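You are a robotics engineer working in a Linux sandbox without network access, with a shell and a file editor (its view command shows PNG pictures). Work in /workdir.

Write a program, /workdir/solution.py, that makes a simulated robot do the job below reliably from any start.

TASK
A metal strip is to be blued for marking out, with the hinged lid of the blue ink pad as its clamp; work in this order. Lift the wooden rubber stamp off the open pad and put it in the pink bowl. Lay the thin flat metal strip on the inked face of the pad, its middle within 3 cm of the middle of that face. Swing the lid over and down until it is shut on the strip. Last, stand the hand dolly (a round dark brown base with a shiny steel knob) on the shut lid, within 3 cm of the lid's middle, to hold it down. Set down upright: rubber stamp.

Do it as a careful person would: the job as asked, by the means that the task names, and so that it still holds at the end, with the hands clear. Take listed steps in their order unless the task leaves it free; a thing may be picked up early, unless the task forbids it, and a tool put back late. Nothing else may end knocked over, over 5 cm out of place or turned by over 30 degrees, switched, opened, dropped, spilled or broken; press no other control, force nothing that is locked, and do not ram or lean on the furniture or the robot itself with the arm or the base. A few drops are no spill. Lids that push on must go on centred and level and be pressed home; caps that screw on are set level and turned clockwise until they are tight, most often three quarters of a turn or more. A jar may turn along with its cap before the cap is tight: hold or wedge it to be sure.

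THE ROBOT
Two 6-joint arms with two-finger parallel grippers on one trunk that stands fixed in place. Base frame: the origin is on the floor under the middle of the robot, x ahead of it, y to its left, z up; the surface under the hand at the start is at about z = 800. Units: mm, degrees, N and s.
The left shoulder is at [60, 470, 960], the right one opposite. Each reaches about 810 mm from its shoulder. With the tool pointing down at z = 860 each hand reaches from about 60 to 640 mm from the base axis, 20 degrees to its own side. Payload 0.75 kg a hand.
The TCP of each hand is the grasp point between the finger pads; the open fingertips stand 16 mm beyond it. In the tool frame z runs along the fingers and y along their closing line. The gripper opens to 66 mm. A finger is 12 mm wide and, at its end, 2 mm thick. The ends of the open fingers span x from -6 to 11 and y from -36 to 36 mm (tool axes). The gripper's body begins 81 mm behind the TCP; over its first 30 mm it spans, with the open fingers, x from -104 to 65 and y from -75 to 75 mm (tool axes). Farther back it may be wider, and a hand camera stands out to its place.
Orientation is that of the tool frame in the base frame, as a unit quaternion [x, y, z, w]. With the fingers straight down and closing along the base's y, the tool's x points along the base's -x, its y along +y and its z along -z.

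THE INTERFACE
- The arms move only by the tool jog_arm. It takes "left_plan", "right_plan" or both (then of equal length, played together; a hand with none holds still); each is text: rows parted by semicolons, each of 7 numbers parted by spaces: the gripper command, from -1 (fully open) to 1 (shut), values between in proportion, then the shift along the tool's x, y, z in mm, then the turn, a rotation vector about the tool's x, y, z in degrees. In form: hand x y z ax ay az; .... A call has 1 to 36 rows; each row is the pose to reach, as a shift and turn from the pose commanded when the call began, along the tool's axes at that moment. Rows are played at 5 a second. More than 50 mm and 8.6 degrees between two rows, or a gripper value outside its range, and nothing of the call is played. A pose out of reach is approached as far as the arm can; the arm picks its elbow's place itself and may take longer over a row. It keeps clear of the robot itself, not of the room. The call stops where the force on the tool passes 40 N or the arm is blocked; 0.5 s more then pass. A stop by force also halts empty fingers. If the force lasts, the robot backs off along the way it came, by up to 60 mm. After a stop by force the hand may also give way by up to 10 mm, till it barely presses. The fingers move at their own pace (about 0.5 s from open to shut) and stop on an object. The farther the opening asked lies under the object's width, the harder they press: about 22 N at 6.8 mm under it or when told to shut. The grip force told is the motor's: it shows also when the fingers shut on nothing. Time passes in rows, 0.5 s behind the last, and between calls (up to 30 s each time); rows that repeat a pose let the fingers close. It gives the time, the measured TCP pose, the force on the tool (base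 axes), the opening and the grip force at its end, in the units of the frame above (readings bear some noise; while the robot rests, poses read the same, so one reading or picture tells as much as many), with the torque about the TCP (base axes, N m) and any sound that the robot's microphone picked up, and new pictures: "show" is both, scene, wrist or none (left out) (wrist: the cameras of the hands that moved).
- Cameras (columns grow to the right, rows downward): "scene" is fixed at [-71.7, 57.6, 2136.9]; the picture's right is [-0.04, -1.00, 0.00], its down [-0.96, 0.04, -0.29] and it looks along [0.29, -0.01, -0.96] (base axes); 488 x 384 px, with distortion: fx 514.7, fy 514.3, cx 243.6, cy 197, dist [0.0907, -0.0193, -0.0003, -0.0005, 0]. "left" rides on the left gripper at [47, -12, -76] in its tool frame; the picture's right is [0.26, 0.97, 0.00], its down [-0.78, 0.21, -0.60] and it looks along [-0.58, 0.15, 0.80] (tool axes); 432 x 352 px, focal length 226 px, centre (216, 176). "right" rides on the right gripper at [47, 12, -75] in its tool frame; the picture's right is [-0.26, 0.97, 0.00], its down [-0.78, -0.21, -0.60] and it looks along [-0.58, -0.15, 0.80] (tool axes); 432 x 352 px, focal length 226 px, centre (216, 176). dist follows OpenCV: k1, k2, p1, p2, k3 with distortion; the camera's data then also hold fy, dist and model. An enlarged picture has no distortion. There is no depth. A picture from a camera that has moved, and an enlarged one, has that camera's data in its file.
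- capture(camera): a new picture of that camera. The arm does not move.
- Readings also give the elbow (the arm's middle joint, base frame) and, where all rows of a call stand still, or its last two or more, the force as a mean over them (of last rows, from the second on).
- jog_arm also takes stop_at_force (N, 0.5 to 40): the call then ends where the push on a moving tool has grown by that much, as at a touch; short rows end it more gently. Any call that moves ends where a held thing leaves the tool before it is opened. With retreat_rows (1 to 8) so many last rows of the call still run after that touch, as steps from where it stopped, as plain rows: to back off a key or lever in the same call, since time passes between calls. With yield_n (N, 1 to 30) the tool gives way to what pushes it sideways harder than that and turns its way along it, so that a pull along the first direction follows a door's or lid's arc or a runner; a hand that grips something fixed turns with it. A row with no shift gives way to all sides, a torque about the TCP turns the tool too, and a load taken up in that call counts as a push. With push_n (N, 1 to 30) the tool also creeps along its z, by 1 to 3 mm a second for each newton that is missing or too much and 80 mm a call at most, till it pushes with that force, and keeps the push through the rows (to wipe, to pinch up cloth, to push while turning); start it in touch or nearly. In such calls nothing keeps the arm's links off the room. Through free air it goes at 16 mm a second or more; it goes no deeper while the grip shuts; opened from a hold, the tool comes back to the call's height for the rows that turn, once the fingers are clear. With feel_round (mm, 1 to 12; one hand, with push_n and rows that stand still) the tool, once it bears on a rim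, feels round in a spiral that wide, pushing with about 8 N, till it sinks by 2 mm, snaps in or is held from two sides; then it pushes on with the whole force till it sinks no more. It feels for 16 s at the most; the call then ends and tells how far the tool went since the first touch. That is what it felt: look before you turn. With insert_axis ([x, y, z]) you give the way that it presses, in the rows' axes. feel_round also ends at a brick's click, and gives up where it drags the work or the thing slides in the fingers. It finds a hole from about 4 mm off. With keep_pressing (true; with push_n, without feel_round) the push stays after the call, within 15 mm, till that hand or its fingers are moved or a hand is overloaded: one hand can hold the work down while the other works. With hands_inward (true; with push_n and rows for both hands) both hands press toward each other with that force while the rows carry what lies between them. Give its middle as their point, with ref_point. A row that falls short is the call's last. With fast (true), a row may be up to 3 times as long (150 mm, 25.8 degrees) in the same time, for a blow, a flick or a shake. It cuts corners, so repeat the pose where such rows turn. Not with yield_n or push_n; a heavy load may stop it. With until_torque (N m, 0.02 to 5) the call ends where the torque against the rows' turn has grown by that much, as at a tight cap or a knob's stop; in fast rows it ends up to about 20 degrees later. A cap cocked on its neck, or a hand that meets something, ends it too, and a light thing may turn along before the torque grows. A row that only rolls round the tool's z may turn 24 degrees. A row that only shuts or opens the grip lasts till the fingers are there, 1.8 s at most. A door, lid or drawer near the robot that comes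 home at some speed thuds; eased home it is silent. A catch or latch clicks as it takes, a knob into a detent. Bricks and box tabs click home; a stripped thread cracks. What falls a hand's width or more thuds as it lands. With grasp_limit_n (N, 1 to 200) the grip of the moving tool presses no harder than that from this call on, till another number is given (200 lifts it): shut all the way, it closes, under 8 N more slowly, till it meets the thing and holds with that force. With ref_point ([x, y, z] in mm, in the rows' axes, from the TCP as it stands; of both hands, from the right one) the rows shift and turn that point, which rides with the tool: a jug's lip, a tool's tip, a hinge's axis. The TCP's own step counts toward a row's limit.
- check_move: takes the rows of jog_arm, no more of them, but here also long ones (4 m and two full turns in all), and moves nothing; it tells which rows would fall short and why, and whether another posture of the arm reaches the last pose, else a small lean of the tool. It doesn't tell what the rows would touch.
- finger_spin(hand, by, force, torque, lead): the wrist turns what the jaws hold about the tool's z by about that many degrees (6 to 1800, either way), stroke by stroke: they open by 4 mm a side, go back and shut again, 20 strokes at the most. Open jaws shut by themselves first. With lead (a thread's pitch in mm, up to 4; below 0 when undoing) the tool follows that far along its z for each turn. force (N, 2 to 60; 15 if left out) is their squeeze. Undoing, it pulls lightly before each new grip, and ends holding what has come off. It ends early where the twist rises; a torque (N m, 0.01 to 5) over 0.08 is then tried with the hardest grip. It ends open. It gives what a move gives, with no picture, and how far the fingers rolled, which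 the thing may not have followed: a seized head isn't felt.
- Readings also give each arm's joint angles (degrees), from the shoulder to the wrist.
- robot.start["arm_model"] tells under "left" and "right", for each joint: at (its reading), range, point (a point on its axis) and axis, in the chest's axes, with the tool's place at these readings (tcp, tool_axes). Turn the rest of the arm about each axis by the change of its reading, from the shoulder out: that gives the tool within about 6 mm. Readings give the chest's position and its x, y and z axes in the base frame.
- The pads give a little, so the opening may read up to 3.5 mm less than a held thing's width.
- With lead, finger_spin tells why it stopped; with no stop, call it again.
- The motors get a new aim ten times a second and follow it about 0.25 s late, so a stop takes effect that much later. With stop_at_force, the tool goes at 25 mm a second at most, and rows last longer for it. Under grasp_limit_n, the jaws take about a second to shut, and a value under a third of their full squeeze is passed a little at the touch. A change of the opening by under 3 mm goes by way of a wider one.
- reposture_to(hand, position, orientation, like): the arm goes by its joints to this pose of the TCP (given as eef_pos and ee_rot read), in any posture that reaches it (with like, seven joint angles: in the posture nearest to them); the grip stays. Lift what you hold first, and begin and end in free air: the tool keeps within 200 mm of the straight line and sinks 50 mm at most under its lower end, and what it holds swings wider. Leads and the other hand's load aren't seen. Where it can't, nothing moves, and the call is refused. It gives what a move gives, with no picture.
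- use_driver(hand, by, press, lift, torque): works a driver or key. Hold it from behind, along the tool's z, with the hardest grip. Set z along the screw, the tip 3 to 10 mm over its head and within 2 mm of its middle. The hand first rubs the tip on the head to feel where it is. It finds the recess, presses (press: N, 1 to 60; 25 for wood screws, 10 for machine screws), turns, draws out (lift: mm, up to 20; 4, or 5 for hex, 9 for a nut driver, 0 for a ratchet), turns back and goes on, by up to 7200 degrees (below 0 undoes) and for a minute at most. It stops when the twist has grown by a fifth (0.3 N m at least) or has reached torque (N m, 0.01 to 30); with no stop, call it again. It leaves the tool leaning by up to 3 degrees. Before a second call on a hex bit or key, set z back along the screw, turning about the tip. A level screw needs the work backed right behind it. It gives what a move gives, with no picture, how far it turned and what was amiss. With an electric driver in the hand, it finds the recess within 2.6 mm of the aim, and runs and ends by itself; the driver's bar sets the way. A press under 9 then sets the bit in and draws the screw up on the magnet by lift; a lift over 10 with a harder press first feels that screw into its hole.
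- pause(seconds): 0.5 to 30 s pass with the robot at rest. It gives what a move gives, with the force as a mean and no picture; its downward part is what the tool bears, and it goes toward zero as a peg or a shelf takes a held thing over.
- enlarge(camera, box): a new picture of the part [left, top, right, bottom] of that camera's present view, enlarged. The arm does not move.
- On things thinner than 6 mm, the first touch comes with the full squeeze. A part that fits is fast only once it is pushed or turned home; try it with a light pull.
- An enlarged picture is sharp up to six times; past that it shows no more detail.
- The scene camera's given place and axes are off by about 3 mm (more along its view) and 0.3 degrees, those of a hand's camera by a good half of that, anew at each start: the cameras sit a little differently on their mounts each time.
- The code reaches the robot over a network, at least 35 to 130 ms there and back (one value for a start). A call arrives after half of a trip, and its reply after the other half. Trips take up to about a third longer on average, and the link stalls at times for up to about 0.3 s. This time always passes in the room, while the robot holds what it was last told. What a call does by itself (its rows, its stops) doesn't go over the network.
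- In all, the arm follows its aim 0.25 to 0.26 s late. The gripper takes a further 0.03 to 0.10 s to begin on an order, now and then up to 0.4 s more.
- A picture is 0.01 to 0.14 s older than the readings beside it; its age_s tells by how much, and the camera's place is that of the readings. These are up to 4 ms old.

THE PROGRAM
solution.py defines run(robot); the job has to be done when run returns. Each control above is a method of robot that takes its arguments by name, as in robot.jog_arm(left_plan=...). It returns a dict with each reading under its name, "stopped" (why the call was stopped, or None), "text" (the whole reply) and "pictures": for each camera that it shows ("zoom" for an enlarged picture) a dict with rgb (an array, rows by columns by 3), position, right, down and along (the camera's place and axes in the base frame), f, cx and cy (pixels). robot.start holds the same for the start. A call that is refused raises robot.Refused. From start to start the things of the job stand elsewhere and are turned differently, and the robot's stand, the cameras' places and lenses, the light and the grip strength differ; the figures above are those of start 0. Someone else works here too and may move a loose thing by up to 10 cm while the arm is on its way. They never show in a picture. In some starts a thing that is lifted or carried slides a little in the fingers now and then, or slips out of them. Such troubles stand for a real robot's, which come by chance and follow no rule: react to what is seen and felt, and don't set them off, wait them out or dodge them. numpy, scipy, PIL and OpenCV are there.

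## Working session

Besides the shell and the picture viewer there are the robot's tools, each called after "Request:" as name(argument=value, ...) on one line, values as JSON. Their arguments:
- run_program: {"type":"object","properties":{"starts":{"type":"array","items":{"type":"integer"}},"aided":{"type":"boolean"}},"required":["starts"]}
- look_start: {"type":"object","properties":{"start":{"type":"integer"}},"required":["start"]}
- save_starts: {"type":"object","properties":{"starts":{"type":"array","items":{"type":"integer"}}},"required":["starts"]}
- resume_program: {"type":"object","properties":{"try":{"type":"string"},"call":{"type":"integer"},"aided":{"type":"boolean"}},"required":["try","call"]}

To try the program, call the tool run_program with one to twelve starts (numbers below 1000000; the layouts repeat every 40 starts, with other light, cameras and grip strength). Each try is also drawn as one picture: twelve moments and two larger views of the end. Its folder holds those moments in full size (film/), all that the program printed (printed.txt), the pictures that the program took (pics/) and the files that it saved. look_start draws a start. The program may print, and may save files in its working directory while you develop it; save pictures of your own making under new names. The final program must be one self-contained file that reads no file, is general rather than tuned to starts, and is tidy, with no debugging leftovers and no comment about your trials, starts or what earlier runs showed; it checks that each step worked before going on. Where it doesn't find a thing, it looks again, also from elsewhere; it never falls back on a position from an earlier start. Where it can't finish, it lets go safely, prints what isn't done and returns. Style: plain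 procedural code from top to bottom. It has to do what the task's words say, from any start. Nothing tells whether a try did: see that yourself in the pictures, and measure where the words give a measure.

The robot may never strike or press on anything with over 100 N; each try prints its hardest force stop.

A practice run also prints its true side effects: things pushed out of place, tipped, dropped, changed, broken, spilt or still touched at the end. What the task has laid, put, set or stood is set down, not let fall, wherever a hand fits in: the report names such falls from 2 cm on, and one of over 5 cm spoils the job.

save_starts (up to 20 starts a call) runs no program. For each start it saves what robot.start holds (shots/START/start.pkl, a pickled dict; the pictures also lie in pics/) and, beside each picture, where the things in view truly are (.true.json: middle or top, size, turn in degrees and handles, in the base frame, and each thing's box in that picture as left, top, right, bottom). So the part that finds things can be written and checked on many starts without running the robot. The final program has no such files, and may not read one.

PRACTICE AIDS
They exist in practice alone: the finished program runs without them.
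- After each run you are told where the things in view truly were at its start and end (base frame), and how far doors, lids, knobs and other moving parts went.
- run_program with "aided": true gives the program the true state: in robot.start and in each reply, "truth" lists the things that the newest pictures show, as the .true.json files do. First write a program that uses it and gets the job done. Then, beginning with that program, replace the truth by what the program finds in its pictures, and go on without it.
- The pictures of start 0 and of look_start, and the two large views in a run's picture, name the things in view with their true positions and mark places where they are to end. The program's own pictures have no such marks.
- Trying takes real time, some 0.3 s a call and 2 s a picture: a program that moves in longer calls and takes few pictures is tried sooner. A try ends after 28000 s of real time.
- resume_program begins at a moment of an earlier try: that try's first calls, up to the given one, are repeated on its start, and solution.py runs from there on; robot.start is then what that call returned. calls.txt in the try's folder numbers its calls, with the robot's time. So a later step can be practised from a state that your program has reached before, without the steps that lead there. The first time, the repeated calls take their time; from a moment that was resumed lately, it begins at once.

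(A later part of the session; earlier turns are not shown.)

```bash
cd /workdir && cat src/3_job.py
```

```text
# ---------------------------------------------------------------- looking

KINDS = ("pad", "bowl", "stamp", "strip", "dolly")
FACE, LID_TOP, BOWL_FLOOR = 13.0, HINGE[2] + LID_THICK, 4.0
SURE_MATCH, GOOD_MATCH, FAIR_MATCH = 0.7, 0.6, 0.45
CLEAR_MATCH = {"pad": 0.96, "bowl": 0.8, "stamp": 0.8, "strip": 0.8, "dolly": 0.8}
UPRIGHT, AJAR, SHUT = 100.0, 55.0, 8.0


def take_view(rig, camera):
    view = make_view(rig["robot"].capture(camera=camera)["pictures"][camera], rig["tint"].get(camera))
    rig["tint"].setdefault(camera, view["tint"])
    return view


def close_view(rig, wide, place):
    """An enlarged scene picture of the table around a place; its grain goes into the map."""
    height, width = wide["rgb"].shape[:2]
    half = min(190 * wide["f"][0] / np.linalg.norm(place - wide["p"]), height / 2) * np.array([width / height, 1])
    middle = np.clip(project(wide, place), half, [width, height] - half)
    reply = rig["robot"].enlarge(camera="scene", box=[int(value) for value in (*(middle - half), *(middle + half))])
    view = make_view(reply["pictures"]["zoom"], wide["tint"])
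    grain, valid = grain_seen(view)
    rig["map"][valid] = grain[valid]
    return view


def foot_height(rig, thing):
    """The height of the surface on which the thing rests."""
    pad, bowl = rig["things"].get("pad"), rig["things"].get("bowl")
    if thing["kind"] in ("pad", "bowl"):
        return TABLE
    middle = thing["p"] + thing["R"] @ GRIP_POINT[thing["kind"]] / 3
    ahead, aside, _ = (middle - pad["p"]) @ pad["R"] if pad else (np.inf, np.inf, 0)
    if abs(aside) < 55 and -36 < ahead < (110 if pad["lid"] > 155 else 36):
        return TABLE + (FACE if pad["lid"] > 30 else LID_TOP)
    if bowl and flat_distance(middle, bowl["p"]) < 60:
        return TABLE + BOWL_FLOOR
    return TABLE


def refit(rig, view, thing):
    """Fit the thing anew, resting on whatever is under it.

    From above, a shut lid looks like one ajar; there the hand's verdict on it stands.
    """
    thing = fit(view, resting(thing, foot_height(rig, thing)), slack_of(thing, 10))
    if thing["kind"] == "pad" and rig["done"].get("lid") and thing["lid"] < AJAR:
        thing = fit(view, dict(thing, lid=0.0), [10, 10, 0, 0, 0, 10, 0])
    return thing


def survey(rig):
    """Park the hands and find the things with the scene camera."""
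    for hand in HANDS:
        park(rig, hand)
    rig["wide"], closer = take_view(rig, "scene"), []
    held = [rig[hand]["held"]["kind"] for hand in HANDS if rig[hand]["held"]]
    for kind in KINDS:
        before = rig["things"].pop(kind, None)
        if kind in held or kind == "strip" and rig["things"].get("pad", {"lid": 180})["lid"] < 75:
            continue
        thing = search(rig["wide"], kind, before)
        if thing["match"]:
            thing = refit(rig, rig["wide"], thing)
            view = next((view for view in closer if in_picture(view, project(view, thing["p"]), 95)), None)
            if view is None:
                view = close_view(rig, rig["wide"], thing["p"])
                closer.append(view)
            thing = refit(rig, view, thing)
            fell = kind in rig["fell"]
            doubtful = fell or askew(thing) or thing["match"] < CLEAR_MATCH[kind]
            if doubtful and (other := search(view, kind, before, fell))["match"]:
                thing = max(thing, refit(rig, view, other), key=merit)
            note("  scene", kind, thing["p"], heading(thing["R"][:, 0]), thing["lid"], thing["match"], *([thing["R"][:, 2] * 100] if tilt_of(thing) > 5 else []))
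            if thing["match"] > GOOD_MATCH:
                rig["things"][kind] = thing


def hand_view(rig, hand):
    """A picture from the hand's camera. Where the grain tells its true place, the arm's errors are learnt from it."""
    arm, angles, view = rig[hand], read_angles(rig, hand), take_view(rig, hand)
    p, R = read_pose(rig, hand)
    lever, axes = view["p"] - p, view["R"]
    fingers = finger_points(rig["now"][hand + "_width"])
    view["fingers"] = [planes_of((fingers[fingers[:, 1] * side > 0] @ R.T - lever) @ axes) - [0, 0, 0, 1]
                       for side in (-1, 1)]
    shift, twist = correction(arm, angles)
    tilts = [(0, 0)] if arm["errors"].any() else [(0, 0), (4, 0), (-4, 0), (0, 4), (0, -4)]
    for tilt in tilts:
        guess = turn([*tilt, 0]) @ twist
        located = locate_camera(rig["map"], dict(view, p=p + shift + guess @ lever, R=guess @ axes))
        if located:
            twist = located["R"] @ axes.T
            learn_errors(arm, angles, located["p"] - twist @ lever - p, twist)
            break
    note("  locate", hand, located and located["support"], correction(arm, angles)[0] - shift, correction(arm, angles)[0], turn_of(correction(arm, angles)[1]))
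    shift, twist = correction(arm, angles)
    return dict(located or dict(view, p=p + shift + twist @ lever, R=twist @ axes), located=bool(located))


def other_views(rig):
    """Enlarged parts of the whole table, then views of it from each hand."""
    for x in (300, 600):
        for y in (0, 280, -280):
            yield close_view(rig, rig["wide"], np.array([x, y, TABLE]))
    for hand, side in zip(HANDS, (1, -1)):
        for x, y, azimuth in ((520, 300, -80), (230, 180, -15)):
            move(rig, hand, [(np.array([x, y * side, TABLE + 230]), tool_axes(azimuth * side, 0))], 35)
            yield hand_view(rig, hand)
        park(rig, hand)


def look_around(rig, kind):
    """Look again, and from elsewhere, for a thing of which the survey is not sure."""
    for view in other_views(rig):
        thing, known = search(view, kind, rig["things"].get(kind)), rig["things"].get(kind, {"match": GOOD_MATCH})
        thing = refit(rig, view, thing) if thing["match"] else thing
        note("  around", kind, thing.get("p"), thing["match"])
        if thing["match"] > known["match"]:
            rig["things"][kind] = thing
            if thing["match"] > SURE_MATCH:
                break
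    for hand in HANDS:
        park(rig, hand)


def sight(view, thing, any_lid=False):
    """The thing as the view shows it near its expected place, or None."""
    slack = slack_of(thing, 8, 1.5 if view["located"] else 3)
    slacks = [slack, [3, 3, 12, 8, 8, 8, 0]] if tilt_of(thing) > 10 else [slack]
    starts = [dict(thing, lid=lid) for lid in range(0, 171, 15) if any_lid] + [thing]
    start = max((fit(view, start, slack, (8, 5, 3)) for start in starts), key=lambda thing: thing["match"])
    seen = max((fit(view, dict(thing, lid=start["lid"]), slack, reaches) for slack in slacks
                for reaches in ((8, 5, 3, 2, 2), (28, 16, 8, 5, 3, 2))), key=lambda thing: thing["match"])
    note("  sight", thing["kind"], seen["p"] - thing["p"], turn_of(seen["R"] @ thing["R"].T), seen["match"], *([thing["lid"], seen["lid"]] if thing["kind"] == "pad" else []))
    moved = np.linalg.norm(seen["p"] - thing["p"])
    return seen if seen["match"] > (FAIR_MATCH if moved < 6 else GOOD_MATCH) and moved < 25 else None


def approach(rig, hand, pose):
    """Come to a pose from above, stopping on the way to locate the hand where its camera sees the table."""
    p, R = pose
    to_upright = swing_to(R[:, 2], -UP)
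    above = raised((p, turn(unit(to_upright) * max(0.0, np.linalg.norm(to_upright) - 32)) @ R),
                   max(0.0, TABLE + 150 - p[2]))
    inward = unit((rig[hand]["shoulder"] - p) * [1, 1, 0])
    above = min(((above[0] + inward * back, above[1]) for back in range(0, 160, 10)),
                key=lambda pose: strain(rig[hand], [pose]))
    rig[hand]["opening"] = OPEN
    if not move(rig, hand, [above], 30):
        return False
    hand_view(rig, hand)
    start = tool_pose(rig, hand)
    path = clear_path(obstacles(rig), gripper_points(OPEN), [start] + route(rig[hand], start, pose, 15))
    return settle(rig, hand, path[-1], 5, 20, path[1:-1])


# ---------------------------------------------------------------- planning grips

def shyness(rig, task, R):
    """A cost for tool axes like those with which the same task has failed."""
    return 20 * sum(task == other and np.linalg.norm(turn_of(R @ axes.T)) < 20 for other, axes in rig["failed"])


def holding_pose(thing, held):
    """The tool's pose in which the thing lies as held, that is, as given in tool axes."""
    R = thing["R"] @ held["R"].T
    return thing["p"] - R @ held["p"], R


def in_tool(thing, pose):
    return dict(thing, p=(thing["p"] - pose[0]) @ pose[1], R=pose[1].T @ thing["R"])


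def from_tool(held, pose):
    return dict(held, p=pose[0] + pose[1] @ held["p"], R=pose[1] @ held["R"])


def swung(held, share=1.0):
    """The held thing once it has swung this share of the way round its knob into line with the fingers."""
    swing, knob = turn(swing_to(held["R"][:, 2], -UP) * share), held["R"] @ GRIP_POINT[held["kind"]]
    return dict(held, p=held["p"] + knob - swing @ knob, R=swing @ held["R"])


def grips(rig, hand, thing):
    """Ways to grip the thing, as (cost, tool pose, width between the fingers)."""
    for lean in range(0, 58, 4):
        if thing["kind"] == "strip":
            for quarter, along in [(90, 0), (90, -10), (90, 10), (270, 0), (270, -10), (270, 10), (0, 0), (180, 0)]:
                R = tool_axes(heading(thing["R"][:, 0]) + quarter, lean)
                point = thing["p"] + thing["R"][:, 1] * along - R @ [2.5 + min(lean / 6, 3), 0, TIP]
                point[2] = thing["p"][2] - (R @ TIP_CORNER)[2]
                yield (lean + abs(along), (point, R), 16.0) if quarter % 180 else (lean + 25, (point, R), 50.0)
            continue
        knob, width = thing["p"] + thing["R"] @ GRIP_POINT[thing["kind"]], KNOB_WIDTH[thing["kind"]]
        for aside in (0, -20, 20, -45, 45):
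            R = tool_axes(azimuth_to(rig, hand, knob) + aside, lean)
            if tilt_of(thing) < 10:
                yield lean + abs(aside) / 3, (knob - R @ [2.5, 0, 4], R), width
                continue
            across = unit(np.cross(thing["R"][:, 2], R[:, 2]))
            for y in (across, -across) if abs(across[2]) < 0.35 else ():
                R = np.c_[np.cross(y, R[:, 2]), y, R[:, 2]]
                for shallower in (0, 5):
                    yield lean + 100 * abs(y[2]) + 4 * shallower, (knob - R @ [2.5, 0, 6 + shallower], R), width


def goal_on(base, kind):
    """Where a thing is to rest on the bowl or the pad."""
    return base["p"] + base["R"][:, 2] * {"stamp": BOWL_FLOOR, "strip": FACE, "dolly": LID_TOP}[kind]


def spare_room(held, R, pad):
    """How much nearer to a pad's front edge a strip, held with the tool's axes at R, could safely lie."""
    if not pad or held["kind"] != "strip":
        return 0.0
    return 20 - np.abs(points_of(dict(held, p=np.zeros(3))) @ R.T @ pad["R"][:, 0]).max()


def put_pose(held, R, goal, pad=None):
    """The tool's pose with axes R that rests the held thing on the goal; on a pad's face, away from its lid."""
    thing, room = from_tool(held, (np.zeros(3), R)), spare_room(held, R, pad)
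    if room > 0:
        goal = goal - pad["R"][:, 0] * min(room, 5)
    return goal - np.r_[thing["p"][:2], points_of(thing)[:, 2].min()], R


def plan_put(rig, hand, held, width, goal, pad=None):
    """The tool's axes that suit the arm best for setting the held thing down upright at the goal."""
    bodies = obstacles(rig, [held["kind"], pad and "pad"])
    level, points = held["R"].T, gripper_points(width + RELEASE[held["kind"]])
    tips, price = ((0, 6, 12, 18, 24), 1.5) if held["kind"] == "strip" else ((0, -3, 3, -6, 6), 6)
    choices = sorted((abs(aside) / 5 + abs(tip) * price, aside, tip)
                     for aside in (0, -20, 20, -40, 40, -65, 65, -100, 100, -140, 140) for tip in tips)
    best = None
    for cost, aside, tip in choices:
        if best and best["cost"] <= cost:
            break
        R = turn(UP * (azimuth_to(rig, hand, goal) + aside - facing(level))) @ level @ turn([0, -tip, 0])
        pose = put_pose(held, R, goal, pad)
        cost += strain(rig[hand], [pose, raised(pose, HOVER[held["kind"]])]) + 2.5 * max(0.0, -spare_room(held, R, pad))
        if np.isfinite(cost):
            best = cheapest([best, {"cost": cost + crowding(clearance(bodies, points, pose)), "R": R}])
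    return best


def plan_carry(rig, thing, goal, pad=None):
    """The hand and the grip that carry the thing to the goal with the least trouble, or None."""
    kind = thing["kind"]
    bodies = obstacles(rig, [kind, foot_height(rig, thing) > TABLE + BOWL_FLOOR and "pad"])
    if tilt_of(thing) > 10:
        bodies.append(body_of(parts_of(thing)[0][1]))
    choices = [(cost + strain(rig[hand], [pose, backed(pose, 70), raised(pose, 40)]) + shyness(rig, kind, pose[1]),
                hand, pose, width) for hand in HANDS for cost, pose, width in grips(rig, hand, thing)]
    best = None
    for cost, hand, pose, width in sorted(choices, key=lambda choice: choice[0]):
        if cost >= (best["cost"] if best else np.inf):
            break
        extra, opening = min((price + crowding(min(clearance(bodies, gripper_points(opening), backed(pose, back))
                                                   for back in (0, 20, 45))), opening)
                             for price, opening in ((0, min(OPEN, width + 26)), (12, width + 14), (40, width + 8)))
        cost += extra
        held = in_tool(thing, pose)
        carried = swung(held) if tilt_of(thing) > 10 else held
        put = cost < (best["cost"] if best else np.inf) and plan_put(rig, hand, carried, width, goal, pad)
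        if put:
            best = cheapest([best, {"cost": cost + put["cost"], "hand": hand, "held": held, "width": width,
                                    "opening": opening, "goal": goal,
                                    "left": from_tool(carried, put_pose(carried, put["R"], goal, pad))}])
    return best


def free_spots(rig, view, near):
    """Places with bare table all around them, the nearest first."""
    grid = level_grid(MAP_CORNER, WORK_SIZE, 5, TABLE)
    bare = sample(view["is"]["wood"] + view["is"]["orange"] * 0.5, project(view, grid)) > 0.3
    room = 5 * cv2.distanceTransform(cv2.medianBlur(bare.astype(np.uint8), 3), cv2.DIST_L2, 3)
    spots = grid[::8, ::8][room[::8, ::8] > 60]
    return sorted((spot for spot in spots if all(flat_distance(spot, thing["p"]) > 75
                                                 for thing in rig["things"].values())),
                  key=lambda spot: flat_distance(spot, near))


def plan_relay(rig, thing, goal, pad):
    """A first carry to a free spot from which a second one reaches the goal."""
    plans = []
    for spot in free_spots(rig, rig["wide"], np.array([400.0, 0.0]))[:8]:
        first = plan_carry(rig, thing, spot)
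        second = first and plan_carry(rig, first["left"], goal, pad)
        if second:
            plans.append(dict(first, cost=first["cost"] + second["cost"] / 2 + 30, relay=True))
    return cheapest(plans)


# ---------------------------------------------------------------- picking and placing
< truncated lines 299-356 >
... > GOOD_MATCH:
        arm["held"] = in_tool(seen, pose)
    return True


def load_points(held):
    """Points on the gripper and on what it holds, in tool axes."""
    load = points_of(held)
    return np.vstack([gripper_points(held["width"]), load, (load + np.roll(load, 1, 0)) / 2])


def lift_off(rig, hand):
    """Raise the held thing a little and draw it back from under whatever overhangs it."""
    pose, held = raised(tool_pose(rig, hand), 10), rig[hand]["held"]
    bodies, points = obstacles(rig, [held["kind"], "pad"]), load_points(held)
    end = max((backed(pose, back) for back in (10, 25, 40, 55)),
              key=lambda end: min(14, *(clearance(bodies, points, raised(end, rise)) for rise in range(0, 100, 10))))
    move(rig, hand, [pose, end], 8)


def let_hang(rig, hand, spot):
    """Take a toppled thing by its knob to above a spot and ease the grip until it swings upright."""
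    arm, start = rig[hand], tool_pose(rig, hand)
    stages = [swung(arm["held"], share) for share in np.linspace(0, 1, 9)]
    place, axes = spot + UP * (20 + GRIP_POINT[arm["held"]["kind"]][2]), turn(swing_to(start[1][:, 2], -UP)) @ start[1]
    _, end = min((strain(arm, [(place, turn(UP * yaw) @ axes)]) + abs(yaw) / 30, yaw) for yaw in range(-165, 181, 15))
    path = [start] + route(arm, start, (place, turn(UP * end) @ axes), 15)
    points = np.vstack([load_points(held) for held in stages[::4]])
    move(rig, hand, clear_path(obstacles(rig, [arm["held"]["kind"]]), points, path), 12)
    for force in (14, 8, 5, 3, 2, 1):
        if not jog(rig, hand, [(0.0, np.zeros(3), np.zeros(3))] * 15, grasp_limit_n=force):
            break
        view, pose = hand_view(rig, hand), tool_pose(rig, hand)
        seen = max((fit(view, from_tool(held, pose), [3, 3, 3, 6, 6, 6, 0], (12, 8, 5, 3, 2)) for held in stages),
                   key=lambda thing: thing["match"])
        note("  hang", force, tilt_of(seen), seen["match"], rig["now"][hand + "_width"], TRUTH(seen["kind"]))
        arm["held"] = in_tool(seen, pose)
        if seen["match"] > FAIR_MATCH and tilt_of(seen) < 15:
            break
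    jog(rig, hand, [(0.0, np.zeros(3), np.zeros(3))] * 4, grasp_limit_n=200)


def carry_to(rig, hand, goal, pad):
    """Carry the held thing to above the goal, keeping it low. Returns the hand's view if it gets there with it."""
    held, start = rig[hand]["held"], tool_pose(rig, hand)
    put, bodies = plan_put(rig, hand, held, held["width"], goal, pad), obstacles(rig, [held["kind"]])
    if not put:
        return None
    above = raised(put_pose(held, put["R"], goal, pad), HOVER[held["kind"]])
    path = detour(rig[hand], bodies, start, above, put_pose(held, put["R"], UP * (TABLE + 22))[0][2])
    arrived = move(rig, hand, clear_path(bodies, load_points(held), path), 20)
    view = hand_view(rig, hand)
    return view if check_hold(rig, hand, view) and arrived else None


def set_down(rig, hand, goal, pad):
    """Lower the held thing onto the goal. True if it comes to rest there."""
    held = rig[hand]["held"]
    put = plan_put(rig, hand, held, held["width"], goal, pad)
    pose = put_pose(held, put["R"] if put else tool_pose(rig, hand)[1], goal, pad)
    settle(rig, hand, raised(pose, 8), 3, 10, [(np.r_[pose[0][:2], tool_pose(rig, hand)[0][2]], pose[1])])
    touched = still_holds(rig, hand) and touch_down(rig, hand, tool_pose(rig, hand)[0][2] - pose[0][2] + 14)
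    miss = tool_pose(rig, hand)[0] - pose[0]
    note("  touch", touched, miss, "tilt", tilt_of(from_tool(held, tool_pose(rig, hand))))
    return touched and still_holds(rig, hand) and np.hypot(*miss[:2]) < 12 and miss[2] < 12


def let_go(rig, hand, extra):
    """Open the fingers a little and draw the hand back."""
    set_fingers(rig, hand, min(OPEN, rig["now"][hand + "_width"] + extra), 4)
    move(rig, hand, [stand_off(tool_pose(rig, hand), 60)], 12)
    rig[hand].update(opening=OPEN, held=None)


def deliver(rig, hand, kind):
    """Set the held thing down on its base, looking for that anew if it isn't seen there. True if it rests on it."""
    before = None
    for _ in range(3):
        base, held = rig["things"].get(BASE[kind]), rig[hand]["held"]
        if not base or not held or not plan_put(rig, hand, held, held["width"], goal_on(base, kind), base):
            break
        view = carry_to(rig, hand, goal_on(base, kind), base)
        unmoved = before and flat_distance(base["p"], before["p"]) < 5
        seen = view and (sight(view, base) or sight(close_view(rig, rig["wide"], base["p"]), base) or unmoved and base)
        before = base
        if seen and set_down(rig, hand, goal_on(seen, kind), seen):
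            rig["fell"].discard(kind)
            return True
        if still_holds(rig, hand):
            survey(rig)
            check_hold(rig, hand, hand_view(rig, hand))
    return False


def put_aside(rig, hand, wished=()):
    """Set the held thing down on a wished spot, else on a free one nearby, else right under the hand."""
    held, tries = rig[hand]["held"], 0
    for spot in [*wished, *free_spots(rig, rig["wide"], tool_pose(rig, hand)[0])] if held else ():
        if tries < 3 and still_holds(rig, hand) and plan_put(rig, hand, held, held["width"], spot):
            tries += 1
            if carry_to(rig, hand, spot, None) and set_down(rig, hand, spot, None):
                return
    if still_holds(rig, hand):
        touch_down(rig, hand, 250)


def bring(rig, kind):
    """One try at bringing a thing to its base, or to where the other hand can take it over."""
    thing, base = rig["things"][kind], rig["things"][BASE[kind]]
    plan = plan_carry(rig, thing, goal_on(base, kind), base)
    if not plan or plan["cost"] > 80 or tilt_of(thing) > 10:
        relay = plan_relay(rig, thing, goal_on(base, kind), base)
        plan = relay if relay and tilt_of(thing) > 10 else cheapest([plan, relay])
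    if not plan:
        return
    hand = plan["hand"]
    if pick(rig, thing, plan):
        lift_off(rig, hand)
        if tilt_of(thing) > 10:
            let_hang(rig, hand, plan["goal"])
        check_hold(rig, hand, hand_view(rig, hand))
        if plan.get("relay"):
            put_aside(rig, hand, [plan["goal"]])
        elif not deliver(rig, hand, kind):
            put_aside(rig, hand)
    else:
        rig["failed"].append((kind, holding_pose(thing, plan["held"])[1]))
    let_go(rig, hand, RELEASE[kind])


# ---------------------------------------------------------------- the lid

TAB = np.array([-LID_LENGTH - TAB_LENGTH, 0.0, LID_THICK])
# Points of the lid's free edge by which it can be hooked, with a price for each: its tab and its corners.
CATCHES = [(0, TAB), *[(15, np.array([-LID_LENGTH, aside, LID_THICK])) for aside in (-38, 38)]]


def slope_of(pad, direction):
    """The angle of the lid at which it is parallel to a direction that points down along it."""
    local = direction @ pad["R"]
    return np.degrees(np.arctan2(-local[2], local[0]))


def hook_path(pad, R, catch):
    """Poses in which the open fingers straddle the lid's edge, and the far one draws the lid upright.

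    That finger rises along the edge as it goes; a level pull would drag the light pad over the table.
    """
    parallel = slope_of(pad, R[:, 2])
    along, outward = (pad["R"] @ turn([0, parallel, 0])).T[[0, 2]]
    tip = R @ [2.5, OPEN / 2 * np.sign(R[:, 1] @ outward), TIP]
    across = np.radians(np.clip(pad["lid"] - parallel, 10, 90))
    overlap = np.clip(((OPEN - 3) * np.cos(across) - LID_THICK - 3) / np.sin(across), 9, 26)
    overlap = min(overlap, (on_lid(pad, catch)[2] - TABLE - 6) / -along[2])
    swing = np.clip(pad["lid"] - 85, 15, 35)
    stages = [(0, -20, 12), (0, 4, 10), (0, overlap, 3), (swing / 2, (overlap + 9) / 2, 0), (swing, 9, 0)]
    return [(on_lid(pad, catch, pad["lid"] - by) + along * past + outward * gap - tip, R) for by, past, gap in stages]


def push_pose(pad, R, angle, overlap, gap):
    """The pose in which the shut fingers reach overlap mm past the lid's tab, gap mm off it."""
    flank = R @ [-FLANK, 0, 1]
    parallel = slope_of(pad, flank)
    along = turn([0, min(angle - parallel, 0), 0]) @ (flank @ pad["R"])
    outward = turn([0, min(angle, parallel), 0]) @ UP
    return on_lid(pad, TAB, angle) + pad["R"] @ (along * overlap + outward * gap) - R @ TIP_CORNER, R


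def push_path(pad, R):
    """Poses in which the shut fingers get behind the lid's tab and follow it down to just above the pad."""
    behind = [push_pose(pad, R, pad["lid"], 18, gap) for gap in (16, 4)]
    return [stand_off(behind[0], 25), *behind] + [
        push_pose(pad, R, pad["lid"] * (1 - share) + min(5, pad["lid"]) * share, 16 + 10 * share, 0)
        for share in np.linspace(0.1, 1, 10)]


def stroke_path(pad, plan):
    return push_path(pad, plan["R"]) if plan["catch"] is None else hook_path(pad, plan["R"], plan["catch"])


def plan_lid(rig):
    """The hand, its axes and the point to hook, if any, for the next stroke; the fingers as steep as can be."""
    pad, bodies = rig["things"]["pad"], obstacles(rig, ["pad", "lid", "strip"])
    hooking = pad["lid"] > UPRIGHT
    plans = []
    for hand in HANDS:
        for lean in range(0, 64, 4):
            for aside in range(-96, 97, 12) if lean else [0]:
                z = tool_axes(azimuth_to(rig, hand, pad["p"]) + aside, lean)[:, 2]
                square = unit(np.cross(pad["R"][:, 1], z))
                if hooking:
                    cost = 2 * max(0.0, pad["lid"] - 40 - slope_of(pad, z)) + lean ** 2 / 70
                    plans += [{"cost": cost + price, "hand": hand, "R": np.c_[np.cross(y, z), y, z], "catch": catch}
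                              for y in (square, -square) for price, catch in CATCHES]
                else:
                    cost = max(0.0, 90 - slope_of(pad, z)) / 2 + lean ** 2 / 70
                    plans += [{"cost": cost, "hand": hand, "R": np.c_[square, np.cross(z, square), z], "catch": None}]
    best, points = None, gripper_points(OPEN if hooking else 0)
    for plan in sorted(plans, key=lambda plan: plan["cost"]):
        if best and best["cost"] <= plan["cost"]:
            break
        path = stroke_path(pad, plan)
        plan["cost"] += strain(rig[plan["hand"]], path[:3] + path[:2:-3]) + shyness(rig, "lid", plan["R"])
        if np.isfinite(plan["cost"]):
            plan["cost"] += crowding(min(clearance(bodies, points, pose) for pose in path[::2]))
            best = cheapest([best, plan])
    return best


def face_lid(rig):
    """Plan a stroke and bring its hand near; plan anew if that hand sees the lid at another angle."""
    for _ in range(3):
        plan, pad = plan_lid(rig), rig["things"]["pad"]
        if not plan:
            break
        hand, start = plan["hand"], backed(stroke_path(pad, plan)[0], 50)
        note("lid", plan["catch"], hand, plan["cost"], "z", plan["R"][:, 2] * 100, "x", plan["R"][:, 0] * 100, slope_of(pad, plan["R"][:, 2]), TRUTH())
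        seen = approach(rig, hand, start) and sight(hand_view(rig, hand), pad, any_lid=True)
        if not seen:
            rig["failed"].append(("lid", plan["R"]))
            break
        rig["things"]["pad"] = seen
        if abs(seen["lid"] - pad["lid"]) < 10:
            return plan
        park(rig, hand)
    return None


def swing_lid(rig):
    """One stroke toward shutting the lid: hook it upright, or push it down from there."""
    plan = face_lid(rig)
    if not plan:
        return
    pad, hand, pushing = rig["things"]["pad"], plan["hand"], plan["catch"] is None
    if pushing:
        set_fingers(rig, hand, 0.0)
    path = stroke_path(pad, plan)
    went = settle(rig, hand, path[1], 2.5, 10, path[:1])
    if went:
        path = stroke_path(sight(hand_view(rig, hand), pad) or pad, plan)
        went = settle(rig, hand, path[2], 1.5, 4) and move(rig, hand, path[3:], 4 if pushing else 2.5)
    pressed = went and pushing and touch_down(rig, hand, 18)
    note("  end", went, pressed, tool_pose(rig, hand)[0] - path[-1][0], TRUTH())
    if not went:
        rig["failed"].append(("lid", plan["R"]))
    move(rig, hand, [(stand_off if pushing else backed)(tool_pose(rig, hand), 50)], 12)
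    rig[hand]["opening"] = OPEN
    if pressed:
        set_fingers(rig, hand, OPEN)
        seen = sight(hand_view(rig, hand), dict(pad, lid=0.0), any_lid=True)
        rig["done"]["lid"] = not seen or seen["lid"] < SHUT


# ---------------------------------------------------------------- the job

MOST_TRIES = 12
STEPS = {"stamp": "the stamp does not stand in the bowl", "strip": "the strip does not lie on the pad",
         "lid": "the lid is not shut", "dolly": "the dolly does not stand on the lid"}


def steps_left(rig):
    """The steps that are not done, in their order. Where a thing is out of sight, its last verdict stands."""
    pad, bowl, stamp, strip, dolly = (rig["things"].get(kind) for kind in KINDS)
    done = rig["done"]
    if stamp and bowl:
        done["stamp"] = flat_distance(stamp["p"], bowl["p"]) < 30 and tilt_of(stamp) < 10
    if strip and pad:
        margin = 4 if done.get("strip") else 0
        corners = np.abs((points_of(strip) - pad["p"]) @ pad["R"])[:, :2]
        done["strip"] = flat_distance(strip["p"], pad["p"]) < 22 + margin and (corners - margin < (35, 54)).all()
    if pad:
        weighted = dolly and flat_distance(dolly["p"], pad["p"]) < 45
        done["lid"] = done.get("lid") and (pad["lid"] < AJAR or weighted)
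    if dolly and pad:
        done["dolly"] = flat_distance(dolly["p"], pad["p"]) < 20 and tilt_of(dolly) < 10
    return [step for step in STEPS if not done.get(step) or step in rig["fell"]]


def try_step(rig, step):
    """Make sure of the things that the step needs, have one go at it and look at the outcome."""
    needed = ["pad"] if step == "lid" else [BASE[step], step]
    for kind in needed:
        if rig["things"].get(kind, {"match": 0})["match"] < SURE_MATCH:
            look_around(rig, kind)
    if step not in steps_left(rig):
        return
    if all(kind in rig["things"] for kind in needed):
        if step == "lid":
            swing_lid(rig)
        else:
            bring(rig, step)
    survey(rig)


def free_hands(rig):
    """Set down whatever is held and take both hands out of the way."""
    for hand in HANDS:
        if rig[hand]["held"]:
            put_aside(rig, hand)
            let_go(rig, hand, 10)
        park(rig, hand)


def run(robot):
    rig = make_rig(robot)
    tries = dict.fromkeys(STEPS, 0)
    survey(rig)
    while (left := steps_left(rig)) and tries[left[0]] < MOST_TRIES:
        tries[left[0]] += 1
        note("STEP", left[0], tries[left[0]], "clock", rig["now"]["clock"])
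        try:
            try_step(rig, left[0])
        except robot.Refused as refusal:
            print("A call was refused:", refusal)
            free_hands(rig)
            survey(rig)
        if tries[left[0]] > MOST_TRIES / 2:
            rig["fell"].discard(left[0])
    for step in left:
        print("Not done:", STEPS[step])
```

```bash
cd /workdir && sed -n 295,360p src/3_job.py; cat dev/use.sh dev/odd.sh dev/sum.sh; cat dev/stub.py; cat dev/tl.py
```

```text
    return cheapest(plans)


# ---------------------------------------------------------------- picking and placing

KNOB_WIDTH = {"stamp": 28.0, "dolly": 36.0}
RELEASE = {"stamp": 22.0, "strip": 7.0, "dolly": 22.0}
HOVER = {"stamp": 60.0, "strip": 35.0, "dolly": 30.0}
BASE = {"stamp": "bowl", "strip": "pad", "dolly": "pad"}


def pick(rig, thing, plan):
    """Grip a thing, correcting by the hand's camera on the way down. True if the fingers hold it."""
    hand, hover = plan["hand"], 10 if thing["kind"] == "strip" else 0
    note("pick", thing["kind"], hand, plan["cost"], "z", holding_pose(thing, plan["held"])[1][:, 2] * 100, plan["width"], plan["opening"], plan["goal"])
    if not approach(rig, hand, backed(holding_pose(thing, plan["held"]), 70)):
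        return False
    thing = first = sight(hand_view(rig, hand), thing)
    rig[hand]["opening"] = plan["opening"]
    for attempt in range(4):
        if not thing:
            return False
        pose = raised(holding_pose(thing, plan["held"]), hover)
        miss = pose[0] - tool_pose(rig, hand)[0]
        if np.hypot(*miss[:2]) < 2.5 and abs(miss[2]) < 4 or attempt == 3:
            break
        if np.isinf(strain(rig[hand], [pose])) or not settle(rig, hand, pose, 2, 10):
            return False
        thing = sight(hand_view(rig, hand), first)
    note("  miss", miss)
    if hover:
        touch_down(rig, hand, 20)
    width = set_fingers(rig, hand, 0.0, 4)
    note("  width", width, rig["now"][hand + "_gripper_force"])
    held = in_tool(thing, tool_pose(rig, hand))
    held.update(p=held["p"] * [1, 0, 1] + plan["held"]["p"] * [0, 1, 0], width=width)
    if thing["kind"] == "strip" and 0.8 < width < 5:
        # The strip has flipped onto its edge. Set down with the hand rolled aside, it will fall flat.
        rig[hand]["held"] = dict(held, R=turn([30 if hand == "left" else -30, 0, 0]) @ held["R"])
    elif -6 < width - plan["width"] < 4:
        rig[hand]["held"] = held
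    return rig[hand]["held"] is not None


def still_holds(rig, hand):
    """Whether the fingers' opening says that the thing is still between them."""
    arm = rig[hand]
    if arm["held"] and rig["now"][hand + "_width"] < arm["held"]["width"] / 4:
        rig["fell"].add(arm["held"]["kind"])
        arm["held"] = None
    return arm["held"] is not None


def check_hold(rig, hand, view):
    """Measure how the thing now sits in the fingers. True if it is still there."""
    if not still_holds(rig, hand):
        note("  LOST")
        return False
    arm, pose = rig[hand], tool_pose(rig, hand)
    seen = fit(view, from_tool(arm["held"], pose), [4, 4, 4, 6, 6, 6, 0], (12, 8, 5, 3, 2))
    note("  hold", in_tool(seen, pose)["p"] + in_tool(seen, pose)["R"] @ GRIP_POINT[seen["kind"]], turn_of(in_tool(seen, pose)["R"] @ arm["held"]["R"].T), seen["match"], rig["now"][hand + "_width"])
    if seen["match"] > GOOD_MATCH:
        arm["held"] = in_tool(seen, pose)
    return True


#!/bin/bash
# use.sh 'python prefix' [extra file]: make solution.py a dev stub
python3 - "$1" "$2" <<'PY'
import sys
extra=sys.argv[1]+'\n'+(open('/workdir/dev/'+sys.argv[2]).read() if sys.argv[2] else '')
open('/workdir/solution.py','w').write("import sys\nsys.path.insert(0,'/workdir/dev')\nimport harness\ndef run(robot):\n    harness.go(robot,%r)\n"%extra)
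PY
#!/bin/bash
# only the odd lines of runs: odd.sh 027
for d in runs/$1*; do echo "== $d: $(grep STEP $d/debug.txt | awk '{printf "%s ", $2}')"; grep -h "^!!\|LOST\|around\|Not done\|Traceback\|Error\|refused\|hang\|touch False\|end False" $d/debug.txt | grep -v "heard: thud" | cut -c1-150 | head -${2:-8}
awk '/^  sight/{m=0; for(i=NF;i>0;i--) if ($i ~ /\]$/) {m=$(i+1); break}; if (m<0.62) print "  weak", $0}' $d/debug.txt | cut -c1-120 | head -4; done
#!/bin/bash
for d in runs/$1*; do echo "== $d: $(grep STEP $d/debug.txt | awk '{printf "%s ", $2}')"; grep -h "^DROP\|^!!\|Not done\|Trace\|Error" $d/debug.txt | grep -v "thud" | cut -c1-130 | head -7; done
import sys
sys.path.insert(0,'/workdir/dev')
import harness
def run(robot):
    harness.go(robot)
exec(open('dev/rp.py').read())
import time
L=lambda R:int(round(np.degrees(np.arccos(np.clip(-R[2,2],-1,1)))))
for s in range(40):
    S=pickle.load(open(f'shots/{s}/start.pkl','rb')); T={t['name']:t.get('centre',t.get('top')) for t in json.load(open(f'shots/{s}/pics/000_scene.true.json'))['things']}
    rig=make_rig(types.SimpleNamespace(start=S)); t0=time.time(); th=rig['things']
    for k,n,z in (('pad','ink pad',800),('dolly','hand dolly',800),('bowl','pink bowl',800)):
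        if n in T: th[k]=make_thing(k,[*T[n][:2],z],lid=120.6*(k=='pad'))
    o=f'{s:2d} {th["pad"]["p"][:2]}'; show=False
    for lid in (121,130,170):
        th['pad']['lid']=lid; p=plan_lid(rig)
        o+=' | None' if not p else f" | {p['hand'][0]} c{p['cost']:3.0f} lean{L(p['R'])} across{lid-slope_of(th['pad'],p['R'][:,2]):.0f} y{p['catch'][1]:.0f}"
        show|=lid==121 and (p['cost']>25 or p['catch'][1]!=0)
    if show: print(o,f'{time.time()-t0:.1f}s')
```

```bash
cd /workdir && cat runs/053_start246/debug.txt | cut -c1-220 | sed -n 1,140p; ls runs | grep -E "start(6|46|86|126|166|206|246)$"
```

```text
  scene pad [632.2 149.5 800. ] -0.0 119.57 1.0
  scene bowl [593.2 -76.7 800. ] 0.0 0.0 1.0
  scene stamp [622. 150. 813.] -179.3 0.0 1.0
  scene strip [620.9 284.4 800. ] -179.8 0.0 1.0
  scene dolly [476.1 137.5 800. ] -0.0 0.0 1.0
STEP stamp 1 clock 6.1
pick stamp left 74.0 z [ 40.8 -23.2 -88.3] 28.0 54.0 [400.   0. 800.]
  locate left 183 [-0.5  3.6  2.3] [-0.5  3.6  2.3] [-3.2  1.4  3. ]
  locate left 186 [0.2 0.1 0.4] [-0.4  3.8  2.4] [-3.3  1.4  2.9]
  sight stamp [-2.   0.7  1.6] [ 0.   0.  -0.6] 0.87
  locate left 64 [ 0.3  0.3 -0.1] [0.3 4.6 2.4] [-3.3  1.4  3.1]
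  sight stamp [-0.1  0.1 -0.6] [ 0. -0.  0.] 0.86
  miss [ 0.4 -0.6  0.5]
  width 28.1 19.8
  locate left 106 [ 0.   0.4 -0.1] [0.2 4.8 2.3] [-3.3  1.4  3. ]
  hold [ 2.1 -1.7  4.8] [-1.1  0.1  0.4] 0.78 28.1
  locate left 142 [ 0.1 -1.  -0.5] [0.6 3.2 1.8] [-2.3  2.4  3.2]
  hold [ 1.9 -1.8  6.4] [-2.6 -0.5  2. ] 0.63 28.1
  touch True [ 0.4 -0.4 -0.3] tilt 0.5
  scene pad [632.1 149.1 800. ] 0.0 119.71 1.0
  scene bowl [593.2 -76.7 800. ] 0.0 0.0 1.0
  scene stamp [400.8  -0.5 800. ] 155.7 0.0 1.0
  scene strip [620.9 284.5 800. ] -179.8 0.0 1.0
  scene dolly [476.1 137.6 800. ] -0.0 0.0 1.0
STEP stamp 2 clock 47.9
pick stamp right 32.0 z [ 31.1  42.9 -84.8] 28.0 54.0 [593.2 -76.7 804. ]
  locate right 261 [-1.9 -0.8 -4.1] [-1.9 -0.8 -4.1] [-1.8 -1.3  1.4]
  locate right 255 [-0.   0.1  0.1] [-2.4 -0.6 -4.3] [-1.8 -1.3  1.5]
  sight stamp [ 0.5  0.1 -0.8] [-0.  -0.  -1.5] 0.93
  locate right 93 [0.2 0.1 0.1] [-2.8 -0.2 -4. ] [-1.8 -1.2  1.7]
  sight stamp [ 0.6  0.5 -1.2] [-0.  -0.   0.8] 0.91
  miss [-0.3  0.8 -0.8]
  width 26.6 18.8
  locate right 147 [-0.1 -0.   0.1] [-2.7 -0.4 -3.9] [-1.8 -1.2  1.6]
  hold [ 3.9 -0.1  5.2] [ 2.5 -0.5  1.2] 0.79 26.6
  locate right 78 [0.5 1.7 0.7] [-1.8  0.7 -3.8] [-2.1 -0.8  1.1]
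  hold [4.1 0.2 4.8] [ 0.5 -0.7 -0.1] 0.84 26.6
  sight bowl [-0.6 -0.8 -1. ] [-0. -0.  0.] 0.81
  touch True [ 2.6  0.1 -2.2] tilt 0.5
  scene pad [632.2 149.  800. ] 0.0 119.68 1.0
  scene bowl [594.6 -75.9 800. ] -0.0 0.0 1.0
  scene stamp [593.6 -77.2 804. ] -44.1 0.0 0.99
  scene strip [620.9 284.4 800. ] 0.2 0.0 1.0
  scene dolly [476.1 137.6 800. ] -0.0 0.0 1.0
STEP strip 1 clock 82.6
pick strip left 39.9 z [  0.2 -46.9 -88.3] 16.0 42.0 [632.2 149.  813. ]
  locate left 305 [ 0.2  0.2 -0.2] [-0.2  1.8  5.5] [-2.6  1.1  3.1]
  locate left 200 [ 0.1 -0.4  0.3] [0.  1.9 5.8] [-2.6  1.1  3.2]
  sight strip [-0.1  1.   0.8] [-0. -0. -0.] 1.0
  locate left 36 [ 0.2 -0.2  0.2] [0.6 2.1 6. ] [-2.5  1.2  3.5]
  sight strip [ 0.  -0.3 -0.3] [ 0.  0. -0.] 1.0
  miss [-0.8  0.4  2.3]
  width 15.1 20.1
  locate left 89 [ 0.2  0.  -0.1] [0.7 2.  5.9] [-2.6  1.2  3.4]
  hold [ 6.3 -0.2 19.1] [-0.1 -0.5 -0.2] 0.92 15.1
  locate left 40 [-0.3 -0.2 -0. ] [0.7 3.7 3.8] [-3.1  1.5  3.2]
  hold [ 6.4 -1.3 18.4] [-1.4  0.3  0.2] 0.92 15.1
  sight pad [-0.5  0.4 -0.7] [0.  0.  0.1] 0.93 119.68 122.5
  touch True [ 2.9 -2.2  1.3] tilt 0.7
  scene pad [631.  152.8 800. ] -0.0 120.45 1.0
  scene bowl [594.6 -75.9 800. ] -0.0 0.0 1.0
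  scene stamp [593.5 -77.3 804. ] 135.9 0.0 0.99
  scene strip [631.5 149.5 813. ] 42.2 0.0 1.0
  scene dolly [476.1 137.6 800. ] -0.0 0.0 1.0
STEP lid 1 clock 121.5
lid [-73.  38.   8.] left 75.7 z [ 44.3 -38.6 -80.9] x [ 18.6  92.3 -33.8] 61.3 ([633.0, 153.0, 806.0], -90.0, 0, 121.5)
  locate left 141 [-0.6 -0.  -0.1] [-0.7  3.1  3.7] [-3.3  1.3  2.8]
  locate left 110 [ 0.4 -0.   0.2] [-0.   3.9  4.2] [-3.3  1.4  3. ]
  sight pad [ 0.1 -0.5 -1.4] [0. 0. 1.] 0.9 120.45 120.83
  locate left 56 [-0.   0.3  0.1] [0.3 4.9 4.3] [-3.3  1.5  3. ]
  sight pad [0.  0.5 0.1] [ 0.  -0.  -0.6] 0.91 120.83 120.85
  end True False [ 0.   3.7 -2.9] ([627.0, 153.0, 806.0], -87.0, 0, 170.0)
  scene pad [624.7 152.2 800. ] 3.2 170.0 1.0
  scene bowl [594.6 -75.9 800. ] -0.0 0.0 1.0
  scene stamp [593.6 -77.3 804. ] 135.9 0.0 0.99
  scene strip [625.7 148.7 813. ] 44.8 0.0 1.0
  scene dolly [476.1 137.6 800. ] -0.0 0.0 1.0
STEP lid 2 clock 153.3
lid [-73.  38.   8.] left 185.9 z [ 44.1 -38.8 -80.9] x [ 13.9  92.  -36.6] 62.6 ([627.0, 153.0, 806.0], -87.0, 0, 170.0)
  locate left 182 [-0.1  0.1 -0.2] [-0.5  3.4  3.9] [-3.3  1.3  2.8]
  locate left 99 [ 0.2 -0.1 -0.1] [0.2 4.8 4.2] [-3.4  1.4  3. ]
  sight pad [-0.1 -0.5 -1.4] [ 0.   0.  -0.6] 0.86 170.0 170.0
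!! stopped 126 stopped in row 3 (left hand): the force on the tool passed its limit at 40 N (the readings are from after the stop); the commanded pose is now the measured one
  end False False [ 29.7   0.1 -10.8] ([648.0, 151.0, 829.0], -91.0, 42, 137.8)
  scene pad [608.7 164.9 800. ] 2.9 170.0 1.0
  scene bowl [594.6 -75.9 800. ] -0.0 0.0 1.0
  scene stamp [593.6 -77.2 804. ] 135.8 0.0 0.99
  scene strip [666.5 165.7 813. ] 8.4 0.0 1.0
  scene dolly [476.1 137.6 800. ] 0.0 0.0 1.0
STEP strip 2 clock 178.9
  scene pad [608.8 164.8 800. ] 2.9 170.0 1.0
  scene bowl [594.6 -75.9 800. ] -0.0 0.0 1.0
  scene stamp [593.5 -77.3 804. ] 135.9 0.0 0.99
  scene strip [666.5 165.8 813. ] 8.4 0.0 1.0
  scene dolly [476.1 137.6 800. ] -0.0 0.0 1.0
STEP strip 3 clock 178.9
  scene pad [608.8 164.8 800. ] 2.9 170.0 1.0
  scene bowl [594.6 -75.9 800. ] -0.0 0.0 1.0
  scene stamp [593.6 -77.2 804. ] 135.9 0.0 0.99
  scene strip [666.5 165.8 813. ] 8.4 0.0 1.0
  scene dolly [476.1 137.6 800. ] -0.0 0.0 1.0
STEP strip 4 clock 178.9
  scene pad [608.7 164.8 800. ] 2.9 170.0 1.0
  scene bowl [594.6 -75.9 800. ] -0.0 0.0 1.0
  scene stamp [593.6 -77.2 804. ] 135.9 0.0 0.99
  scene strip [666.5 165.8 813. ] 8.4 0.0 1.0
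  scene dolly [476.1 137.6 800. ] 0.0 0.0 1.0
STEP strip 5 clock 178.9
  scene pad [608.7 164.8 800. ] 2.9 170.0 1.0
  scene bowl [594.6 -75.9 800. ] -0.0 0.0 1.0
  scene stamp [593.5 -77.3 804. ] 135.8 0.0 0.99
  scene strip [666.5 165.8 813. ] 8.3 0.0 1.0
  scene dolly [476.1 137.6 800. ] -0.0 0.0 1.0
STEP strip 6 clock 178.9
  scene pad [608.7 164.8 800. ] 2.9 170.0 1.0
  scene bowl [594.6 -75.9 800. ] -0.0 0.0 1.0
  scene stamp [593.6 -77.2 804. ] 135.9 0.0 0.99
  scene strip [666.4 165.7 813. ] 8.3 0.0 1.0
  scene dolly [476.1 137.6 800. ] 0.0 0.0 1.0
STEP strip 7 clock 178.9
  scene pad [608.7 164.8 800. ] 2.9 170.0 1.0
  scene bowl [594.6 -75.9 800. ] -0.0 0.0 1.0
  scene stamp [593.6 -77.2 804. ] 135.9 0.0 0.99
  scene strip [666.5 165.8 813. ] 8.4 0.0 1.0
  scene dolly [476.2 137.6 800. ] 0.0 0.0 1.0
STEP strip 8 clock 178.9
  scene pad [608.7 164.8 800. ] 2.9 170.0 1.0
  scene bowl [594.6 -75.9 800. ] -0.0 0.0 1.0
  scene stamp [593.6 -77.3 804. ] 135.9 0.0 0.99
  scene strip [666.5 165.8 813. ] 8.4 0.0 1.0
  scene dolly [476.1 137.6 800. ] 0.0 0.0 1.0
STEP strip 9 clock 178.9
  scene pad [608.7 164.8 800. ] 2.9 170.0 1.0
  scene bowl [594.6 -75.9 800. ] -0.0 0.0 1.0
  scene stamp [593.5 -77.3 804. ] 135.9 0.0 0.99
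  scene strip [666.5 165.7 813. ] 8.3 0.0 1.0
  scene dolly [476.1 137.6 800. ] 0.0 0.0 1.0
STEP strip 10 clock 178.9
  scene pad [608.7 164.8 800. ] 2.9 170.0 1.0
  scene bowl [594.6 -75.9 800. ] -0.0 0.0 1.0
012_start6
017_start6
020_start6
026_start86
031_start206
038_start246
044_start246
045_start246
046_start246
047_start246
053_start246
```

```bash
cd /workdir && cat dev/harness.py dev/rp.py; sed -n 95,120p runs/053_start246/calls.txt | cut -c1-200
```

```text
import pickle,io,contextlib,traceback,numpy as np,sys,os,re,glob
np.set_printoptions(suppress=True,linewidth=200)
class Spy:
    def __init__(s,r,first=None):
        s.r=r; s.start=r.start; s.Refused=r.Refused
        if 'arm_model' not in s.start: s.start={**first,**r.start}
        s.log=[('start',{},s.start)]
    def __getattr__(s,n):
        f=getattr(s.r,n)
        def g(**k):
            o=f(**k); s.log.append((n,k,o))
            if o.get('stopped'): print('!! stopped',len(s.log)-1,o['stopped'])
            for l in o['text'].split('\n'):
                if n=='jog_arm' and not l.startswith(('clock','left_','right_','chest')) and 'joints allow' not in l and not l.startswith(('stops so far','stopped in')): print('!!',len(s.log)-1,l[:170])
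            return o
        return g
def truth(robot,kind=None):
    if 'truth' not in robot.start: return ''
    T=robot.capture(camera='scene')['truth']; T=T['things'] if isinstance(T,dict) and 'things' in T else T
    if isinstance(T,dict): T=[t for v in T.values() for t in (v['things'] if isinstance(v,dict) else v)]
    T={t['name']:t for t in T}
    if kind:
        n=[k for k in T if {'stamp':'stamp','dolly':'dolly','strip':'offcut'}[kind] in k]
        return [(T[k].get('centre'),T[k].get('yaw'),T[k].get('tilt')) for k in n]
    a,b=T.get('ink pad',{}),T.get('ink pad lid',{})
    return a.get('centre'),a.get('yaw'),a.get('tilt'),b.get('now')
def record(ns,index,rec):
    """note every hand view's pose and every sighting, for offline tests"""
    def light(v): return {k:v[k] for k in ('p','R','fingers','located','tint')}
    hv,si,ch=ns['hand_view'],ns['sight'],ns['check_hold']
    def hand_view(rig,hand):
        cor=lambda:ns['correction'](rig[hand],ns['read_angles'](rig,hand)); before=cor()
        v=hv(rig,hand); v['index']=index()
        rec.append(dict(what='view',i=v['index'],hand=hand,view=light(v),before=before,after=cor(),things=dict(rig['things']),held=rig[hand].get('held'),tool=ns['tool_pose'](rig,hand))); return v
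    def sight(view,thing,*a,**k):
        r=si(view,thing,*a,**k); rec.append(dict(what='sight',i=view.get('index',index()),view=light(view),thing=thing,seen=r)); return r
    ns.update(hand_view=hand_view,sight=sight)
def go(robot,extra=None):
    first=None
    if 'arm_model' not in robot.start:
        n=re.search(r'start(\d+)',os.getcwd()).group(1)
        first=pickle.load(open(sorted(glob.glob(f'/workdir/runs/*_start{n}/log.pkl'))[-1],'rb'))[0][2]
    spy=Spy(robot,first); ns={'SPY':spy,'TRUTH':lambda k=None:truth(robot,k)}
    src=''.join(open(f).read() for f in sorted(glob.glob('/workdir/src/*.py')))
    open('all.py','w').write(src); rec=[]
    with open('debug.txt','w') as f, contextlib.redirect_stdout(f):
        try:
            exec(compile(src,'all.py','exec'),ns)
            record(ns,lambda:len(spy.log)-1,rec)
            if extra: exec(extra,ns)
            ns['run'](spy)
        except Exception: traceback.print_exc(file=f); traceback.print_exc(limit=-1)
    pickle.dump(spy.log,open('log.pkl','wb')); pickle.dump(rec,open('rec.pkl','wb'))
"""offline helpers: load a run, rebuild views"""
import pickle,glob,sys,types,json
for f in sorted(glob.glob('/workdir/src/*.py')): exec(open(f).read())
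np.set_printoptions(suppress=True,linewidth=200,precision=1)
def load(run):
    return pickle.load(open(f'/workdir/runs/{run}/log.pkl','rb'))
def pics(log):
    return [(i,c,o['pictures'][c]) for i,(n,k,o) in enumerate(log) if n in('capture','enlarge') for c in o['pictures']]
def build_map(log,upto=10**9):
    m=np.zeros(MAP_GRID.shape[:2],np.float32); tint=None
    for i,c,p in pics(log):
        if i>upto: break
        if c=='scene' and tint is None: tint=make_view(p)['tint']
        if c=='zoom':
            g,v=grain_seen(make_view(p,tint)); m[v]=g[v]
    return m
def draw(view,things=(),lines=(),scale=2,crop=None,gamma=0.7):
    im=cv2.resize((255*(view['rgb'][:,:,::-1]/255.)**gamma).astype(np.uint8),None,fx=scale,fy=scale,interpolation=cv2.INTER_CUBIC)
    P=lambda pts:((project(view,np.array(pts,float))+0.5)*scale-0.5).round().astype(np.int32)
    for t in things:
        for _,pts in parts_of(t): cv2.polylines(im,[cv2.convexHull(P(pts))],True,(0,255,0),1)
    for pts,col in lines:
        q=P(pts)
        if len(q)==8:
            for a in range(8):
                for b in (1,2,4):
                    if not a&b: cv2.line(im,tuple(map(int,q[a])),tuple(map(int,q[a|b])),col,1)
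        else:
            for a in q: cv2.circle(im,tuple(map(int,a)),2,col,-1)
    if crop is not None:
        c=P([crop[0]])[0]; w,h=crop[1:]; im=cv2.getRectSubPix(im,(w,h),(float(c[0]),float(c[1])))
    return im
def recs(run,what):
    """recorded views or sightings with their views rebuilt by the present code"""
    log=load(run); out=[]
    for r in pickle.load(open(f'/workdir/runs/{run}/rec.pkl','rb')):
        if r['what']==what:
            r['pic']=list(log[r['i']][2]['pictures'].items())[0]; r['run']=run
            r['first']=[q for q in pics(log) if q[1]==r['pic'][0]][0][2]; out.append(r)
    return out
def rebuild(r):
    v=make_view(r['pic'][1],make_view(r['first'])['tint']); v.update({k:r['view'][k] for k in ('p','R','fingers','located')}); return v
COL={'wood':(120,170,210),'blue':(255,60,0),'brown':(20,40,140),'orange':(0,140,255),'pink':(220,150,255),'steel':(255,255,255),'black':(0,0,0)}
def classes(v): return sum(v['is'][k][...,None]*np.array(c,float) for k,c in COL.items()).astype(np.uint8)
def montage(ims,cols,size=None):
    ims=[cv2.resize(i,size,interpolation=cv2.INTER_AREA) if size else i for i in ims]
    while len(ims)%cols: ims.append(ims[0]*0)
    cv2.imwrite('/workdir/dev/a.png',np.vstack([np.hstack(ims[i:i+cols]) for i in range(0,len(ims),cols)]))
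def tru(o,name):
    T=o.get('truth')
    if not T: return None
    T=T['things'] if isinstance(T,dict) and 'things' in T else T
    if isinstance(T,dict): T=[t for v in T.values() for t in (v['things'] if isinstance(v,dict) else v)]
    return ([tuple(t.get(a) for a in ('centre','yaw','tilt','now')) for t in T if t['name']==name or name in('stamp','offcut','dolly') and name in t['name']] or [None])[0]
95 122.2 s enlarge
96 123.0 s enlarge
97 123.7 s capture
98 128.3 s jog_arm
99 128.4 s capture
100 129.7 s jog_arm
101 129.8 s capture
102 132.5 s jog_arm
103 133.3 s jog_arm
104 134.1 s jog_arm
105 134.8 s jog_arm
106 135.7 s jog_arm
107 135.8 s capture
108 137.7 s jog_arm
109 138.6 s jog_arm
110 139.6 s jog_arm
111 140.4 s jog_arm
112 141.1 s jog_arm
113 146.5 s jog_arm
114 146.6 s capture
115 148.2 s jog_arm
116 153.3 s jog_arm
117 153.4 s capture
118 153.9 s enlarge
119 154.1 s enlarge
120 154.8 s enlarge
```

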